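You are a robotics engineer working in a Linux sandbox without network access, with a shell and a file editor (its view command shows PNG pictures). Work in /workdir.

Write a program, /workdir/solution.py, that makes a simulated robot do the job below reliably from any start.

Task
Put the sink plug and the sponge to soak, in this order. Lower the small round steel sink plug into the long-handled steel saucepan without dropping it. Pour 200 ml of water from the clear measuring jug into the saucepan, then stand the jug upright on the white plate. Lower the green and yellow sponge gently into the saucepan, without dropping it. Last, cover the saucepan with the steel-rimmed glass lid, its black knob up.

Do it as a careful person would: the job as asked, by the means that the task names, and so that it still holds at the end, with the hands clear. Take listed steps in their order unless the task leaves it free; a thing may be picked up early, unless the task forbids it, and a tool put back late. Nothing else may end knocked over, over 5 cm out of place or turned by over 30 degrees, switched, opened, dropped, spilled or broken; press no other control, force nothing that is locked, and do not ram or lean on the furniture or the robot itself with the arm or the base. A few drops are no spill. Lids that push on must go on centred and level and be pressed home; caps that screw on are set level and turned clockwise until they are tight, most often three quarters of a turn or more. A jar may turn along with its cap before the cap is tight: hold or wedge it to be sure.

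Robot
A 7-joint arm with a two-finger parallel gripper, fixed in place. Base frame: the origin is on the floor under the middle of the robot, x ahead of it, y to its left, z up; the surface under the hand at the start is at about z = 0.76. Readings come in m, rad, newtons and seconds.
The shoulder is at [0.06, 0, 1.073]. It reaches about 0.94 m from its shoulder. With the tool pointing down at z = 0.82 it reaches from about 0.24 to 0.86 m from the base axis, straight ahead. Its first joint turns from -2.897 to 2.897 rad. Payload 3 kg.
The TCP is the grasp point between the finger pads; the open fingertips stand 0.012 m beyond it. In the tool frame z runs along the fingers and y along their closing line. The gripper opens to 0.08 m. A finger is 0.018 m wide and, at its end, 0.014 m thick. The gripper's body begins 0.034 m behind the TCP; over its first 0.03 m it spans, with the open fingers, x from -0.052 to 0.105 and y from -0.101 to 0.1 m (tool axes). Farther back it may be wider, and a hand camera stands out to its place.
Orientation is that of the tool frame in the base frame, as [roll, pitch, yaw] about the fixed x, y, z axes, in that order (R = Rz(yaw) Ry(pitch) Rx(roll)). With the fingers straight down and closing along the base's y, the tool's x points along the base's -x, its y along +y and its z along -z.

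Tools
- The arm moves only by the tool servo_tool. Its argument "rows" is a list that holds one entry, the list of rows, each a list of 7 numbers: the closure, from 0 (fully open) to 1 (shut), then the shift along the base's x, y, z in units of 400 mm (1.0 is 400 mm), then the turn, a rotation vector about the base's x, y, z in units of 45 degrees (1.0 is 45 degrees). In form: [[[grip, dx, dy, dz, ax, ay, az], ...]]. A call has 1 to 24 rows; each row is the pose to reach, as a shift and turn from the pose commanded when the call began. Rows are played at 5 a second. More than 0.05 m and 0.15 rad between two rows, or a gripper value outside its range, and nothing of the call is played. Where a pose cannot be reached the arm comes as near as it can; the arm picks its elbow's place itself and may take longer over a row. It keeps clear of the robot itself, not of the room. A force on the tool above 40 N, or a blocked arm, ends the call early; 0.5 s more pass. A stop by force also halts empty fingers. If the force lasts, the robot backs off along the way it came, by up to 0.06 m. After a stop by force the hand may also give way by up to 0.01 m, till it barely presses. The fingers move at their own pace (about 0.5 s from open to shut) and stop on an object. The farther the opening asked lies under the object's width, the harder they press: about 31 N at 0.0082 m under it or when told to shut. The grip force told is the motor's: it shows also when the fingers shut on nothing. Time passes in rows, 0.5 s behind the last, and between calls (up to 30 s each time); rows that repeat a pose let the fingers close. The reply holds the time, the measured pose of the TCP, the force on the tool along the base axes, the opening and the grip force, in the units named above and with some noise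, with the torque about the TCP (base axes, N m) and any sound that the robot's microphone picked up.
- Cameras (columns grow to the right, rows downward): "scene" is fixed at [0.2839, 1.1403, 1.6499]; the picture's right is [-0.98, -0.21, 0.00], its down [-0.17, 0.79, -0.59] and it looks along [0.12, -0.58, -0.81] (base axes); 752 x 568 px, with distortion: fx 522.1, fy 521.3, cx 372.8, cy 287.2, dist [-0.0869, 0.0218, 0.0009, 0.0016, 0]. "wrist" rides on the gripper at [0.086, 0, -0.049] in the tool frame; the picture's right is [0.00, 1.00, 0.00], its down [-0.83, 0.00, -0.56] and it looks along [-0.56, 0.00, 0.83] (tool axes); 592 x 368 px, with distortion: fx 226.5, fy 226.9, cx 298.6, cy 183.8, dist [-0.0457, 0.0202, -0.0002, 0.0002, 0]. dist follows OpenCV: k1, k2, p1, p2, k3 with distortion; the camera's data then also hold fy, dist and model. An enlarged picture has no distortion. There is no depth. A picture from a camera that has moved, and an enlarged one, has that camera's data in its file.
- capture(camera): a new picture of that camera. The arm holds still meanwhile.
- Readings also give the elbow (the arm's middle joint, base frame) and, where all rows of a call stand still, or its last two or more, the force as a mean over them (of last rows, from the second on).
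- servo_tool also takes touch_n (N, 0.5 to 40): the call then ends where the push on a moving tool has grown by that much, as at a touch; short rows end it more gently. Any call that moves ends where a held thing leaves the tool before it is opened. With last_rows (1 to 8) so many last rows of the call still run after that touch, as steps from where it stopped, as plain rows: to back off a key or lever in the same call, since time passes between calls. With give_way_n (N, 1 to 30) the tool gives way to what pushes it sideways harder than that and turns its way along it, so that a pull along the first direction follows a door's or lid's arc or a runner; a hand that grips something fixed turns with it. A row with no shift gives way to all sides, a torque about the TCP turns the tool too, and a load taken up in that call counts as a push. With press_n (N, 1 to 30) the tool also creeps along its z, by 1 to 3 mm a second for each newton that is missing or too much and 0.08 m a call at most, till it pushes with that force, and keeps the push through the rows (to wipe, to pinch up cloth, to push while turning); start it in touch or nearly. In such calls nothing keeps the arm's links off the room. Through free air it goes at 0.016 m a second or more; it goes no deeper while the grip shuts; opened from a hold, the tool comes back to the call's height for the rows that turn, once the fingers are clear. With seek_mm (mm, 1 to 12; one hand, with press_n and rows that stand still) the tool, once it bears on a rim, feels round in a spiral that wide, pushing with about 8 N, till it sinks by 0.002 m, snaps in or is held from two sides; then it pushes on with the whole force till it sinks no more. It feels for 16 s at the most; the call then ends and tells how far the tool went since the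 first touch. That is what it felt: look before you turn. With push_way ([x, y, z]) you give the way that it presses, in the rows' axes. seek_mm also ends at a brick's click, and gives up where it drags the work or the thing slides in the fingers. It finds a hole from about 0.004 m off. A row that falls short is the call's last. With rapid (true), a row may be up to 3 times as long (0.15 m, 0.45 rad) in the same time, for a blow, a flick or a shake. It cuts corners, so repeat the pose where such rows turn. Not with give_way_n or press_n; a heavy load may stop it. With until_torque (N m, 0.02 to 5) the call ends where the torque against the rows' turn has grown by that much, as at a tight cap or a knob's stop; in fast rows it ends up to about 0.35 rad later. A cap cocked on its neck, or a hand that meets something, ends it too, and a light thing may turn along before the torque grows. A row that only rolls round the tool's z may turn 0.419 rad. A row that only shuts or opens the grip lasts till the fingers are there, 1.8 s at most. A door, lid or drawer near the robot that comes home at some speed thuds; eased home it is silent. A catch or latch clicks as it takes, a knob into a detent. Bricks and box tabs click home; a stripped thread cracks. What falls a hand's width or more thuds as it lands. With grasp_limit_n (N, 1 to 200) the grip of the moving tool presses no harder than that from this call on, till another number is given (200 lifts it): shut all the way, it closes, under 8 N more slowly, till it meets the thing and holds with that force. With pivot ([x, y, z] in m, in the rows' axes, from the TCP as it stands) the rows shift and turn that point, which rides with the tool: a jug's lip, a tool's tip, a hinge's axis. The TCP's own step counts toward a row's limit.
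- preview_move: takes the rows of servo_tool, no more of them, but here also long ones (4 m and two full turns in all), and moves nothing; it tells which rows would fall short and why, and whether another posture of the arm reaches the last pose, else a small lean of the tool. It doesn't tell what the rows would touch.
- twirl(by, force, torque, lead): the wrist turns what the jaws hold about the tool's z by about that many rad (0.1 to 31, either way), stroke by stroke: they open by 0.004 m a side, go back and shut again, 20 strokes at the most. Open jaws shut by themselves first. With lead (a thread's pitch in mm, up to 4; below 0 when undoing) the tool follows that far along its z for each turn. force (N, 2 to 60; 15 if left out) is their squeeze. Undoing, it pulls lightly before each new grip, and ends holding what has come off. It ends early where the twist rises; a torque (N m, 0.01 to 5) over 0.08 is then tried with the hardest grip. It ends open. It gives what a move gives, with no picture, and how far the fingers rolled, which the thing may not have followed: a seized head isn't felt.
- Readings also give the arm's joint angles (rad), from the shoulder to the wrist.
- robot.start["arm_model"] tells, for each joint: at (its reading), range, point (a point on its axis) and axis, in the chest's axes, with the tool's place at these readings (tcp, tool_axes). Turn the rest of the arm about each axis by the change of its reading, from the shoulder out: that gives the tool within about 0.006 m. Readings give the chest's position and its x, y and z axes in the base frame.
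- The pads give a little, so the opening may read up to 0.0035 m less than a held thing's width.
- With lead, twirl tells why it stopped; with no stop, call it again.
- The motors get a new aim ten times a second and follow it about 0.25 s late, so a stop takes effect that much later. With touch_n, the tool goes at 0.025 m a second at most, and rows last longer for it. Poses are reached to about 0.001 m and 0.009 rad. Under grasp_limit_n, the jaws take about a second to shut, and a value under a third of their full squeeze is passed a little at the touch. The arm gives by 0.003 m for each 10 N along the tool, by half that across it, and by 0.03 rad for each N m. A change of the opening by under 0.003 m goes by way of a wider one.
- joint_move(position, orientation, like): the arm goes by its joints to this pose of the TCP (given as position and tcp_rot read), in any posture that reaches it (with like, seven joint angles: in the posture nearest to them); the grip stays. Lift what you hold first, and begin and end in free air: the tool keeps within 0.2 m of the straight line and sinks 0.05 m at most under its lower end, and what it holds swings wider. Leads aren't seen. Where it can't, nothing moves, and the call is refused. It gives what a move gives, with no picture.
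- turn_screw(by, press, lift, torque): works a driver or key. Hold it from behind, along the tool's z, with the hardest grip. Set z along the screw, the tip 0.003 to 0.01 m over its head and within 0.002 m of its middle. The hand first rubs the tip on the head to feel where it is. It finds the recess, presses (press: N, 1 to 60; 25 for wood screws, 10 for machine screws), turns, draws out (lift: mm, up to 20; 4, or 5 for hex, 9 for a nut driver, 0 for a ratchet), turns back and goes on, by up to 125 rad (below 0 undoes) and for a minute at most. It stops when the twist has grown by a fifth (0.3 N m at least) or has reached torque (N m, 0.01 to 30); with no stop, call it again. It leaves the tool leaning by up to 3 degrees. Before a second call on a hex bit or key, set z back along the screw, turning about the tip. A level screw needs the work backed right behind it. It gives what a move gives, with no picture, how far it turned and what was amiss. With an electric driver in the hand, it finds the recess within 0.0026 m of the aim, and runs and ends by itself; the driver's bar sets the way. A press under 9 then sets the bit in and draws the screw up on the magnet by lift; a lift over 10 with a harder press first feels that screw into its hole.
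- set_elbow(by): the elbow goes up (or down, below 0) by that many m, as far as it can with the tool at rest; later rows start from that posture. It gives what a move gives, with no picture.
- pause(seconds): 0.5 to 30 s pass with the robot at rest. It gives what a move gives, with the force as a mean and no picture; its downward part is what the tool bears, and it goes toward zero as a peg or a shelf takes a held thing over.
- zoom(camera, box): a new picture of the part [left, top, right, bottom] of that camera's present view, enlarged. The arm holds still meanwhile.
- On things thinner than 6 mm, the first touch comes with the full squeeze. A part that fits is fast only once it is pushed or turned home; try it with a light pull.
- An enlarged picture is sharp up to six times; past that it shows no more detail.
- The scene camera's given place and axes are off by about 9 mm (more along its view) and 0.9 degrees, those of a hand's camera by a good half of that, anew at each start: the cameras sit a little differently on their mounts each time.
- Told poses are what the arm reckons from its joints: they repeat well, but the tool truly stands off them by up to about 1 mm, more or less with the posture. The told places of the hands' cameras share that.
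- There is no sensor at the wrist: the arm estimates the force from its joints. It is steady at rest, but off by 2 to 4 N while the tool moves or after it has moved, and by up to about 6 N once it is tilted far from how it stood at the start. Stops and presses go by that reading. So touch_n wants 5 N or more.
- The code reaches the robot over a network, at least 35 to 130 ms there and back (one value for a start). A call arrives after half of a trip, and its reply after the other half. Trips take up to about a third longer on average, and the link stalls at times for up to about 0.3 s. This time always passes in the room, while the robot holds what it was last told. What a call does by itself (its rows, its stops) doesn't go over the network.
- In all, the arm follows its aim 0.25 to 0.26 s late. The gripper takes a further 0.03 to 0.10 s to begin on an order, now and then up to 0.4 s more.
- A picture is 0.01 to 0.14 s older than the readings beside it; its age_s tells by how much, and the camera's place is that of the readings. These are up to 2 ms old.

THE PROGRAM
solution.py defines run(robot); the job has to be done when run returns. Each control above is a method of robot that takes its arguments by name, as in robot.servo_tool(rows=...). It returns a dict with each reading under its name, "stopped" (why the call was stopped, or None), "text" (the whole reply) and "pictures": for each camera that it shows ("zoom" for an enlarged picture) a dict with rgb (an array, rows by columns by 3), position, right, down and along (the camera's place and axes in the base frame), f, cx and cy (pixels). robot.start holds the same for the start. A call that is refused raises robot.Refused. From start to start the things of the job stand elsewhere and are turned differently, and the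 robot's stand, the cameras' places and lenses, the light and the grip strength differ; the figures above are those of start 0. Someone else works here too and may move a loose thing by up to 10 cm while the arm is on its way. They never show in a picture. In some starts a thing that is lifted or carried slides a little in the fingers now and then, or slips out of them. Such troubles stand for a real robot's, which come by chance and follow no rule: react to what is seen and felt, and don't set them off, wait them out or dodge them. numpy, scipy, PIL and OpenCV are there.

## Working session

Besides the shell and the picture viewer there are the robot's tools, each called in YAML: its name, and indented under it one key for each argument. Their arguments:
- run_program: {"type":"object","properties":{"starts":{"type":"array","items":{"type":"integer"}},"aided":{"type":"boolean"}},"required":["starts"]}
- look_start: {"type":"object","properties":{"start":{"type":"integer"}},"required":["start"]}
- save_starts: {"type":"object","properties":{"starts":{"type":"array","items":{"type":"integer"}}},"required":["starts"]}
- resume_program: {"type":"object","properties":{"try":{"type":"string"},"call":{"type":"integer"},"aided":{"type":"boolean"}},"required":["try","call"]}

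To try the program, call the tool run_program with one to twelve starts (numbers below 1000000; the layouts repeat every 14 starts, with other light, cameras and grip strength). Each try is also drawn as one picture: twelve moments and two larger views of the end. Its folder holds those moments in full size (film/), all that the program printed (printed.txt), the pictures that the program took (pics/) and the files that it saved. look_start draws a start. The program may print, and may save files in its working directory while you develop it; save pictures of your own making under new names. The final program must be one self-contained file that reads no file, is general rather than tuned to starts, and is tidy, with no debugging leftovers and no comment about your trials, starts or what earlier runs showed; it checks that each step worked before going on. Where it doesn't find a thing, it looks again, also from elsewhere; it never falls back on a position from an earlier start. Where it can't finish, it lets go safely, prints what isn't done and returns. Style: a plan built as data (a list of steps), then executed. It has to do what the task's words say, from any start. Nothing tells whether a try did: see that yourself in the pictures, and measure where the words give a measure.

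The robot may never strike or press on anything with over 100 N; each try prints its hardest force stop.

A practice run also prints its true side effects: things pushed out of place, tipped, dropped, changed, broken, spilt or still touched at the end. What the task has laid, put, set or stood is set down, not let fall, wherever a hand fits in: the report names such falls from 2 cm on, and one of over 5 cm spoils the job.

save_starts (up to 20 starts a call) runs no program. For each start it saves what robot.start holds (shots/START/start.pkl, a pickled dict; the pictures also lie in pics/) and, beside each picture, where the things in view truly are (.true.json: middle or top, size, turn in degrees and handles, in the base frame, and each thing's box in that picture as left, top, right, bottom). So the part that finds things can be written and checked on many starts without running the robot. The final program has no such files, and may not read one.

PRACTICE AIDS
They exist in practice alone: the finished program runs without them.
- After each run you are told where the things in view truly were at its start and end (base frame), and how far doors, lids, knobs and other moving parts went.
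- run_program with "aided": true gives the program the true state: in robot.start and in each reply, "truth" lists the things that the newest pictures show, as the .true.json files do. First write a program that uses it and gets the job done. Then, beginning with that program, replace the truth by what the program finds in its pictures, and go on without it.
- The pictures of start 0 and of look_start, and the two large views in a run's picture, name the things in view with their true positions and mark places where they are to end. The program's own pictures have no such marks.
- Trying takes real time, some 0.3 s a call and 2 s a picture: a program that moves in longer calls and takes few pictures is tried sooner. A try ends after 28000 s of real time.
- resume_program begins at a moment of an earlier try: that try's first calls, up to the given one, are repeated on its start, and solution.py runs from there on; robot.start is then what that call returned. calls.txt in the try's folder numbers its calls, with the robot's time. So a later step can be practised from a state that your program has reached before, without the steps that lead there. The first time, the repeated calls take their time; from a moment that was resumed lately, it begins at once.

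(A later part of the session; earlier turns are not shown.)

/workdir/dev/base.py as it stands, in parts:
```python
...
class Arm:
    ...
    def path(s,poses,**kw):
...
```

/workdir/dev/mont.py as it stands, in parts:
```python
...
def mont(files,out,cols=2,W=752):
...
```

```bash
cd /workdir && cat dev/g1.py dev/g2.py dev/sh.py dev/mont.py && cat starts.txt | head -60
```

```text
from geo import *
S=pickle.load(open('runs/002_start8/shots.pkl','rb'))
for i,s in enumerate(S): print(i,s['cam'],s['tag'],s['rgb'].shape,s['f'],s['cx'],s['cy'])
# x: wrist corr 6, scene corr 6, pan r z, plate x y r z, plug x y r z, lid x y r z
x=np.r_[np.zeros(12),0.089,0.85,0.811,-0.235,0.095,0.78,0.348,-0.471,0.034,0.768,0.352,-0.754,0.09,0.772]
x0=x.copy()
def curves(x): return dict(pan=circ(0.6,-0.35,x[12],x[13]),plate=circ(*x[14:18]),plug=circ(*x[18:22]),lid=circ(*x[22:26]))
use={0:['pan','plate'],1:['plug'],2:['pan','plate','plug','lid'],3:['lid'],5:['pan','plate'],7:['pan','plate'],11:['pan','plate'],13:['pan','plate'],15:['pan'],18:['plug'],4:['pan','plate'],6:['plate'],10:['pan','plate'],12:['pan','plate']}
def corr(x,s): return x[:6] if s['cam']=='wrist' else x[6:12]
sig=np.r_[[.005]*3,[.01]*3,[.01]*3,[.016]*3,.002,.01,.0004,.0004,.002,.002,.0004,.0004,.001,.005,.0004,.0004,.001,.005]
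# hand-picked start values
pts=[(1,[0.348,-0.471,0.787],(360,352)),(3,[0.352,-0.754,0.818],(378,283)),(2,[0.6,-0.35,0.85],(490,281)),(13,[0.6,-0.35,0.85],(382/1.27,247/1.27)),(18,[0.348,-0.471,0.787],(383/1.27,308/1.27)),(15,[0.6,-0.35,0.85],(380/1.27,320/1.27))]
x=least_squares(lambda x:np.r_[np.concatenate([(project(S[i],P,corr(x,S[i]))-uv)/3 for i,P,uv in pts]),(x-x0)/sig],x,x_scale=sig).x
for w in (12,8,6,4,3,3):
    obs=[]
    for i,names in use.items():
        for nm in names:
            q,n,st=edges(S[i],project(S[i],curves(x)[nm],corr(x,S[i])),w,'pos'); obs.append((i,nm,q,n,st>6))
    def res(x,split=False):
        C=curves(x); r=[((project(S[i],C[nm],corr(x,S[i]))-q)*n).sum(1)[ok] for i,nm,q,n,ok in obs]
        return r if split else np.r_[np.concatenate(r),(x-x0)/sig*2]
    x=least_squares(res,x,x_scale=sig,loss='soft_l1',f_scale=0.7).x
np.set_printoptions(precision=4,suppress=True,linewidth=150)
print(x[:6],x[6:12],x[12:],sep='\n')
for o,r in zip(obs,res(x,True)): print(o[0],o[1],len(r),np.round(np.median(r),2),np.round(np.median(abs(r)),2))
np.save('dev/x1.npy',x)
mont([draw(S[i],curves(x).values(),corr(x,S[i])) for i in (2,13,15,18)],'view/a.png')
from geo import *
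np.set_printoptions(precision=4,suppress=True,linewidth=150)
S=pickle.load(open('runs/002_start8/shots.pkl','rb')); x=np.load('dev/x1.npy')
def corr(s): return x[:6] if s['cam']=='wrist' else x[6:12]
def ortho(s,o,u,v,ur,vr,res=0.00025,gain=1.5):
    U,V=np.meshgrid(np.arange(*ur,res),np.arange(vr[1],vr[0],-res))
    uv=project(s,np.array(o)+U[...,None]*np.array(u)+V[...,None]*np.array(v),corr(s)).astype(np.float32)
    im=cv2.remap(np.clip(s['rgb'][...,::-1]*gain,0,255).astype(np.uint8),uv[...,0],uv[...,1],cv2.INTER_CUBIC)
    for a in np.arange(np.ceil(ur[0]*100),ur[1]*100):
        X=int(round((a/100-ur[0])/res)); cv2.putText(im,str(int(a)),(X-5,12),0,0.4,(0,255,255))
        for b in np.arange(np.ceil(vr[0]*100),vr[1]*100):
            Y=int(round((vr[1]-b/100)/res)); cv2.circle(im,(X,Y),1,(0,255,0),-1); cv2.putText(im,str(int(b)),(0,Y+4),0,0.4,(0,255,255))
    return im
if __name__=='__main__':
    ims=[ortho(S[i],[0.62,-0.175,0.76],[0,1,0],[0,0,1],(-.1,.1),(-.01,.16)) for i in (0,9,5)]
    ims.append(ortho(S[11],[0.62,-0.175,0.905],[0,1,0],[1,0,0],(-.1,.1),(-.085,.085)))
    mont(ims,'view/a.png',2,800)
import sys,pickle,cv2,numpy as np
sys.path.insert(0,'dev')
from mont import mont
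S=pickle.load(open(sys.argv[1]+'/shots.pkl','rb'))
if len(sys.argv)==2:
    print([(i,s['cam'],s['tag']) for i,s in enumerate(S)])
else:
    ims=[]
    for i in sys.argv[4:]:
        s=S[int(i)]; im=s['rgb'][...,::-1].copy(); cv2.putText(im,f"{i} {s['tag']}",(5,18),0,.6,(0,255,255)); ims.append(im)
    mont(ims,'view/a.png',int(sys.argv[2]),int(sys.argv[3]))
import sys,cv2,numpy as np
def mont(files,out,cols=2,W=752):
    ims=[cv2.imread(f) if isinstance(f,str) else f for f in files]
    ims=[cv2.resize(i,(W,int(i.shape[0]*W/i.shape[1])),interpolation=cv2.INTER_AREA if i.shape[1]>W else cv2.INTER_CUBIC) for i in ims]
    rows=[]
    for k in range(0,len(ims),cols):
        r=ims[k:k+cols]; H=max(i.shape[0] for i in r)
        r=[np.pad(i,((0,H-i.shape[0]),(0,0),(0,0))) for i in r]+[np.zeros((H,W,3),np.uint8)]*(cols-len(r))
        rows.append(np.hstack(r))
    cv2.imwrite(out,np.vstack(rows))
if __name__=='__main__':
    mont(sys.argv[4:],sys.argv[1],int(sys.argv[2]),int(sys.argv[3]))
== 0 [0.2947, 0.4341, 1.1538] [-3.141, 0.0, 3.14] [0.0001, 0.0001, 1.0729] [1.066, -0.211, 0.009, 2.091, 0.002, 1.26, 1.075] [0.06, 0.0, 0.0]
   scene [0.2839 1.1403 1.6499] [ 0.1241 -0.5755 -0.8084] 522.1 (568, 752, 3) [-0.0869  0.0218  0.0009  0.0016  0.    ]
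   wrist [0.2085 0.4343 1.2022] [ 5.617e-01 -7.000e-04 -8.273e-01] 226.5 (368, 592, 3) [-0.0457  0.0202 -0.0002  0.0002  0.    ]
    plug [0.554, 0.335, 0.773] [0.068, 0.068, 0.027] -164.0 0 [[0.554, 0.335, 0.782]] 
    saucepan [0.483, 0.6, 0.809] [0.344, 0.178, 0.097] 0.0 0 [[0.593, 0.6, 0.845]] 
    measuring jug [0.171, 0.427, 0.832] [0.173, 0.12, 0.145] 133.0 0 [[0.117, 0.486, 0.84]] 
    side plate [0.25, 0.84, 0.77] [0.19, 0.187, 0.02] 0.0 0 None 
    sponge [0.443, 0.371, 0.776] None None None None [[0.477, 0.413, 0.763], [0.391, 0.386, 0.789], [0.409, 0.329, 0.763], [0.495, 0.356, 0.763]]
    saucepan lid [0.753, 0.366, 0.789] [0.18, 0.18, 0.058] -99.0 0 [[0.753, 0.366, 0.812]] 
    storage jar lid [0.055, 0.615, 0.894] [0.094, 0.093, 0.015] 12.0 0 None 
    storage jar [0.055, 0.615, 0.829] [0.104, 0.104, 0.138] 12.0 0 None 
== 1 [0.0249, 0.5146, 1.1708] [3.141, 0.0, 3.141] [-0.0001, 0.0001, 1.0729] [0.827, -0.204, 0.745, 1.977, 0.143, 1.319, 1.525] [0.06, 0.0, 0.0]
   scene [0.8594 0.7309 1.6985] [-0.5796 -0.1754 -0.7958] 543.3 (568, 752, 3) [-0.0869  0.0218  0.0009  0.0016  0.    ]
   wrist [-0.0612  0.5143  1.2192] [ 5.623e-01 -6.000e-04 -8.269e-01] 226.5 (368, 592, 3) [-0.0457  0.0202 -0.0002  0.0002  0.    ]
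    plug [0.259, 0.393, 0.773] [0.068, 0.068, 0.027] -33.0 0 [[0.259, 0.393, 0.782]] 
    saucepan [0.433, 0.65, 0.809] [0.344, 0.178, 0.097] 0.0 0 [[0.543, 0.65, 0.845]] 
    measuring jug [0.175, 0.67, 0.832] [0.173, 0.12, 0.145] 0.0 0 [[0.255, 0.67, 0.84]] 
    side plate [0.298, 0.875, 0.77] [0.19, 0.187, 0.02] -76.0 0 None 
    sponge [0.108, 0.481, 0.776] None None None None [[0.121, 0.533, 0.763], [0.055, 0.473, 0.763], [0.095, 0.429, 0.763], [0.161, 0.489, 0.777]]
    saucepan lid [0.555, 0.419, 0.789] [0.18, 0.18, 0.058] 88.0 0 [[0.555, 0.419, 0.812]] 
    storage jar lid [0.005, 0.665, 0.894] [0.094, 0.093, 0.015] 12.0 0 None 
    storage jar [0.005, 0.665, 0.829] [0.104, 0.104, 0.138] 12.0 0 None 
== 2 [0.2776, 0.4861, 1.1323] [-3.141, 0.0, 3.141] [-0.0001, -0.0, 1.073] [1.126, -0.084, 0.023, 2.009, 0.002, 1.216, 1.147] [0.06, 0.0, 0.0]
   scene [-0.1306  1.1269  1.4767] [ 0.4344 -0.6881 -0.5813] 633.8 (568, 752, 3) [-0.0869  0.0218  0.0009  0.0016  0.    ]
   wrist [0.1918 0.4856 1.1808] [ 5.624e-01  5.000e-04 -8.269e-01] 226.5 (368, 592, 3) [-0.0457  0.0202 -0.0002  0.0002  0.    ]
    plug [0.238, 0.295, 0.773] [0.068, 0.068, 0.027] -5.0 0 [[0.238, 0.295, 0.782]] 
    saucepan [0.533, 0.55, 0.809] [0.344, 0.178, 0.097] 0.0 0 [[0.643, 0.55, 0.845]] 
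    measuring jug [0.275, 0.57, 0.832] [0.173, 0.12, 0.145] 0.0 0 [[0.355, 0.57, 0.84]] 
    side plate [0.34, 0.76, 0.77] [0.19, 0.187, 0.02] 179.0 0 None 
    sponge [0.133, 0.393, 0.776] None None None None [[0.13, 0.447, 0.763], [0.082, 0.411, 0.763], [0.136, 0.339, 0.777], [0.184, 0.375, 0.763]]
    saucepan lid [0.863, 0.319, 0.789] [0.18, 0.18, 0.058] -141.0 0 [[0.863, 0.319, 0.812]] 
    storage jar lid [0.105, 0.565, 0.894] [0.094, 0.093, 0.015] 12.0 0 None 
    storage jar [0.105, 0.565, 0.829] [0.104, 0.104, 0.138] 12.0 0 None 
== 3 [0.3128, 0.4202, 1.1329] [3.142, 0.0, 3.141] [-0.0, 0.0001, 1.0729] [1.004, -0.213, 0.024, 2.147, 0.005, 1.208, 1.026] [0.06, 0.0, 0.0]
   scene [-0.0135  1.1795  1.6527] [ 0.2545 -0.5734 -0.7787] 590.7 (568, 752, 3) [-0.0869  0.0218  0.0009  0.0016  0.    ]
   wrist [0.2267 0.4202 1.1816] [ 0.5633 -0.0009 -0.8262] 226.5 (368, 592, 3) [-0.0457  0.0202 -0.0002  0.0002  0.    ]
    plug [0.248, 0.383, 0.773] [0.068, 0.068, 0.027] 80.0 0 [[0.248, 0.383, 0.782]] 
    saucepan [0.483, 0.65, 0.809] [0.344, 0.178, 0.097] 0.0 0 [[0.593, 0.65, 0.845]] 
    measuring jug [0.209, 0.618, 0.832] [0.173, 0.12, 0.145] -95.0 0 [[0.202, 0.538, 0.84]] 
    side plate [0.209, 0.887, 0.77] [0.19, 0.187, 0.02] 87.0 0 None 
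    sponge [0.078, 0.441, 0.776] None None None None [[0.036, 0.475, 0.763], [0.03, 0.416, 0.763], [0.12, 0.407, 0.777], [0.126, 0.466, 0.763]]
    saucepan lid [0.643, 0.413, 0.789] [0.18, 0.18, 0.058] -79.0 0 [[0.643, 0.413, 0.812]] 
    storage jar lid [0.055, 0.665, 0.894] [0.094, 0.093, 0.015] 12.0 0 None 
== 4 [0.3046, 0.391, 1.1819] [-3.142, 0.0, -3.142] [0.0001, -0.0, 1.073] [0.976, -0.314, 0.031, 2.122, 0.01, 1.335, 1.004] [0.06, 0.0, 0.0]
   scene [0.1402 1.0815 1.6374] [ 0.2088 -0.5693 -0.7952] 610.0 (568, 752, 3) [-0.0869  0.0218  0.0009  0.0016  0.    ]
   wrist [0.2189 0.3911 1.2306] [ 5.616e-01 -4.000e-04 -8.274e-01] 226.5 (368, 592, 3) [-0.0457  0.0202 -0.0002  0.0002  0.    ]
    plug [0.465, 0.402, 0.773] [0.068, 0.068, 0.027] 24.0 0 [[0.465, 0.402, 0.782]] 
    saucepan [0.483, 0.55, 0.809] [0.344, 0.178, 0.097] 0.0 0 [[0.593, 0.55, 0.845]] 
    measuring jug [0.197, 0.556, 0.832] [0.173, 0.12, 0.145] -96.0 0 [[0.189, 0.477, 0.84]] 
    side plate [0.297, 0.773, 0.77] [0.19, 0.187, 0.02] -88.0 0 None 
    sponge [0.27, 0.391, 0.776] None None None None [[0.262, 0.444, 0.777], [0.224, 0.363, 0.789], [0.278, 0.338, 0.777], [0.316, 0.419, 0.763]]
    saucepan lid [0.641, 0.318, 0.789] [0.18, 0.18, 0.058] -179.0 0 [[0.641, 0.318, 0.812]] 
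    storage jar lid [0.055, 0.565, 0.894] [0.094, 0.093, 0.015] 12.0 0 None 
== 5 [0.4201, 0.02, 1.1389] [-3.142, 0.0, -3.142] [-0.0, -0.0001, 1.073] [0.026, -0.628, 0.024, 2.491, 0.016, 1.279, 0.042] [0.06, 0.0, 0.0]
   scene [0.2194 0.88   1.4628] [ 0.3029 -0.7815 -0.5454] 560.9 (568, 752, 3) [-0.0869  0.0218  0.0009  0.0016  0.    ]
   wrist [0.334  0.0201 1.1876] [ 0.5631  0.0012 -0.8264] 226.5 (368, 592, 3) [-0.0457  0.0202 -0.0002  0.0002  0.    ]
    plug [0.562, -0.057, 0.773] [0.068, 0.068, 0.027] -39.0 0 [[0.562, -0.057, 0.782]] 
    saucepan [0.766, 0.083, 0.809] [0.344, 0.178, 0.097] -45.0 0 [[0.843, 0.005, 0.845]] 
    measuring jug [0.597, 0.28, 0.832] [0.173, 0.12, 0.145] -45.0 0 [[0.654, 0.223, 0.84]] 
    side plate [0.771, 0.417, 0.77] [0.19, 0.187, 0.02] -45.0 0 None 
```

```bash
cd /workdir && rm -f view/a.png && python dev/mont.py view/a.png 3 640 $(for s in 0 1 2 5 6 7 9 10 11; do echo shots/$s/pics/000_scene.png; done) && cat shots/0/pics/000_scene.true.json | head -50; cat dev/e4.py | head -60
```

```text
{"time_s": 0.0, "things": [{"name": "plug", "centre": [0.554, 0.335, 0.773], "size": [0.068, 0.068, 0.027], "yaw": -164.0, "tilt": 0, "foot_top_z": [0.76, 0.787], "handles": [[0.554, 0.335, 0.782]], "box": [328, 211, 357, 233]}, {"name": "saucepan", "centre": [0.483, 0.6, 0.809], "size": [0.344, 0.178, 0.097], "yaw": 0.0, "tilt": 0, "foot_top_z": [0.76, 0.857], "handles": [[0.593, 0.6, 0.845]], "box": [250, 266, 434, 369]}, {"name": "measuring jug", "centre": [0.171, 0.427, 0.832], "size": [0.173, 0.12, 0.145], "yaw": 133.0, "tilt": 0, "foot_top_z": [0.76, 0.905], "handles": [[0.117, 0.486, 0.84]], "box": [480, 205, 554, 301]}, {"name": "side plate", "centre": [0.25, 0.84, 0.77], "size": [0.19, 0.187, 0.02], "yaw": 0.0, "tilt": 0, "foot_top_z":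 [0.76, 0.78], "box": [387, 409, 504, 525]}, {"name": "sponge", "centre": [0.443, 0.371, 0.776], "corners": [[0.477, 0.413, 0.763], [0.391, 0.386, 0.789], [0.409, 0.329, 0.763], [0.495, 0.356, 0.763]], "top_z": 0.792, "box": [364, 220, 410, 253]}, {"name": "saucepan lid", "centre": [0.753, 0.366, 0.789], "size": [0.18, 0.18, 0.058], "yaw": -99.0, "tilt": 0, "foot_top_z": [0.76, 0.818], "handles": [[0.753, 0.366, 0.812]], "box": [216, 190, 295, 248]}, {"name": "storage jar lid", "centre": [0.055, 0.615, 0.894], "size": [0.094, 0.093, 0.015], "yaw": 12.0, "tilt": 0, "foot_top_z": [0.886, 0.901], "box": [558, 306, 617, 360]}, {"name": "storage jar", "centre": [0.055, 0.615, 0.829], "size": [0.104, 0.104, 0.138], "yaw": 12.0, "tilt": 0, "foot_top_z": [0.76, 0.898], "box": [537, 320, 613, 394]}]}def Rz(a): return rot([0,0,a])
D=np.radians
def run(robot):
    a=Arm(robot); ch=Chain(robot.start)
    T=truth(robot.start); sc=robot.start['pictures']['scene']
    try:
        s=T['saucepan']; pan=np.array(s['centre'])-Rz(np.radians(s['yaw']))@[0.083,0,0]; pan[2]=0.8525
        j=T['measuring jug']; jR=Rz(np.radians(j['yaw'])); jp=np.array(j['centre'])-jR@[0.0153,0,0]; jp[2]=0.76
        for c in ('scene','wrist'): a.keep(robot.start,robot.start['pictures'][c],c,'start')
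        b=np.arctan2(pan[1],pan[0]-0.06); out=np.array([np.cos(b),np.sin(b),0])
        p,R=view_pose(pan+0.03*out,b,D(62),0.47); q,e=ch.solve(p,R,0); a.jm(p,R,q[0]); a.show('A'); print(q.round(2),a.last['joint angles'],a.last['text'].split('\n')[-1]); w=a.cap('wrist','A'); a.zoom('wrist',[120,10,476,232],'Az')
        p,R=view_pose(pan-0.05*out,b+D(90),D(72),0.47); q,e=ch.solve(p,R,D(90)); a.jm(p,R,q[0]); a.show('B'); print(q.round(2),a.last['joint angles']); w=a.cap('wrist','B'); a.zoom('wrist',[120,10,476,232],'Bz')
        a.cap('scene','B'); j=truth(a.reply).get('measuring jug',j); jR=Rz(np.radians(j['yaw'])); jp=np.array(j['centre'])-jR@[0.0153,0,0]; jp[2]=0.76
        a.zoom('scene',box(sc,jp+[0,0,.07],0.13),'jug')
        bj=np.arctan2(jp[1],jp[0]-0.06); a.grip=1
        p,R=view_pose(jp+[0,0,.1],bj+D(100),D(70),0.30); p=p+0.05*np.array([np.cos(bj+D(100)),np.sin(bj+D(100)),0]); a.go(p,R); a.show('C'); w=a.cap('wrist','C'); a.zoom('wrist',box(w,jp+[0,0,.1],0.12),'Cz')
    finally:
        a.save()
```

View /workdir/view/a.png

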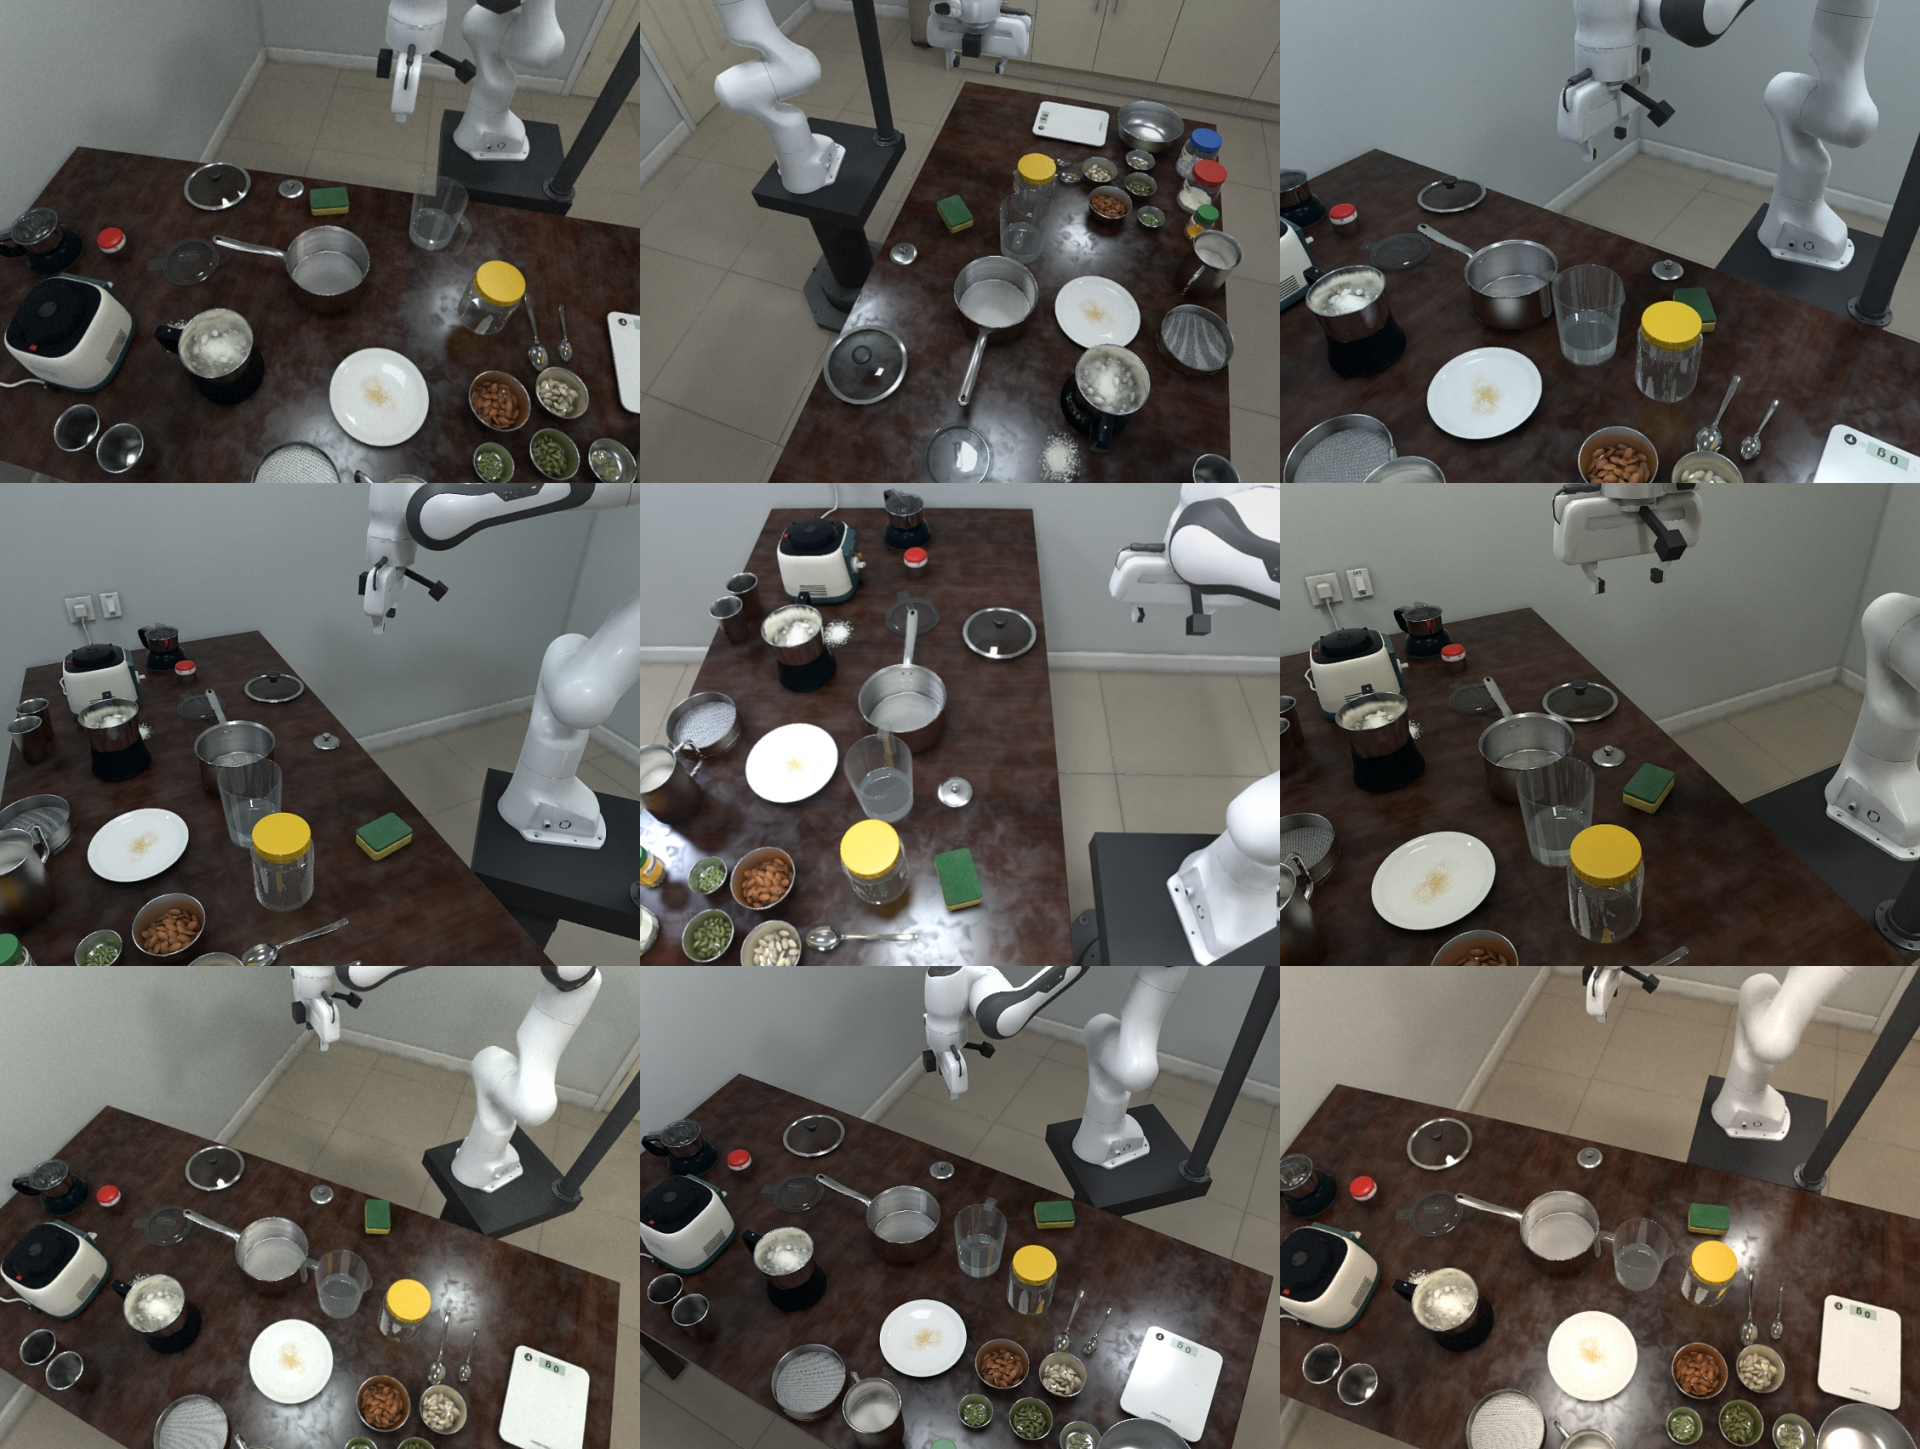

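```bash
cd /workdir && rm -f view/a.png && python - <<'E'
import sys,pickle,cv2
sys.path.insert(0,'dev')
from mont import mont
ims=[]
for s in (2,5,6):
    S=pickle.load(open(f'runs/005_start{s}/shots.pkl','rb'))
    ims+=[S[i]['rgb'][...,::-1].copy() for i in (2,4,9)]
mont(ims,'view/a.png',3,592)
print({k:(v if k not in('rgb','truth') else '') for k,v in S[3].items()})
st=pickle.load(open('shots/0/start.pkl','rb')); print({k:v for k,v in st.items() if k not in('pictures','text')})
E
```

```text
{'position': array([0.3055, 0.4345, 1.2674]), 'right': array([-0.8712,  0.491 , -0.0036]), 'down': array([0.432 , 0.7702, 0.4693]), 'along': array([ 0.2332,  0.4072, -0.883 ]), 'f': 367.2, 'cx': 297.1, 'cy': 290.8, 'age_s': 0.017, 'rgb': '', 'cam': 'wrist', 'tag': 'Az', 'tcp': [0.345, 0.5039, 1.2098], 'rot': [-3.138, -0.11, -2.084], 'q': [0.923, 0.138, 0.147, 1.518, -0.023, 1.597, 0.012], 'truth': '', 'width': 0.0801}
{'stopped': None, 't': 0.0, 'position': [0.2947, 0.4341, 1.1538], 'tcp_rot': [-3.141, 0.0, 3.14], 'contact_force': [0.0, 0.0, 0.0], 'ft_torque': [0.0, 0.0, 0.0], 'grip_width': 0.0801, 'finger_force': 0.1, 'joint angles': [1.066, -0.211, 0.009, 2.091, 0.002, 1.26, 1.075], 'elbow': [0.0659, 0.0131, 1.399], 'chest position': [0.0001, 0.0001, 1.0729], 'chest axes': [[1.0, 0.0, 0.0], [0.0, 1.0, 0.0], [0.0, 0.0, 1.0]], 'arm_model': {'at': [1.06605, -0.21066, 0.00838, 2.09125, 0.00157, 1.26065, 1.0753], 'range': [[-2.86234, 2.86234], [-1.72788, 1.72788], [-2.86234, 2.86234], [0.10472, 3.03687], [-2.86234, 2.86234], [-0.57596, 3.12414], [-3.64774, 2.07694]], 'point': [[0.06, 0.0, 0.0], [0.06, 0.0, 0.0], [0.028, -0.0578, 0.309], [0.0664, 0.0131, 0.3263], [0.2527, 0.3567, 0.2878], [0.2527, 0.3567, 0.2878], [0.2947, 0.4341, 0.1808]], 'axis': [[0.0, 0.0, 1.0], [-0.8753, 0.4836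, 0.0], [-0.1011, -0.1831, 0.9779], [-0.8792, 0.4764, -0.0018], [0.4542, 0.8372, -0.3048], [-0.879, 0.4768, -0.0003], [0.0004, 0.0002, -1.0]], 'slides': [False, False, False, False, False, False, False], 'tcp': [0.2948, 0.4341, 0.0808], 'tool_axes': [[-1.0, 0.0014, -0.0004], [0.0014, 1.0, 0.0002], [0.0004, 0.0002, -1.0]]}}
```

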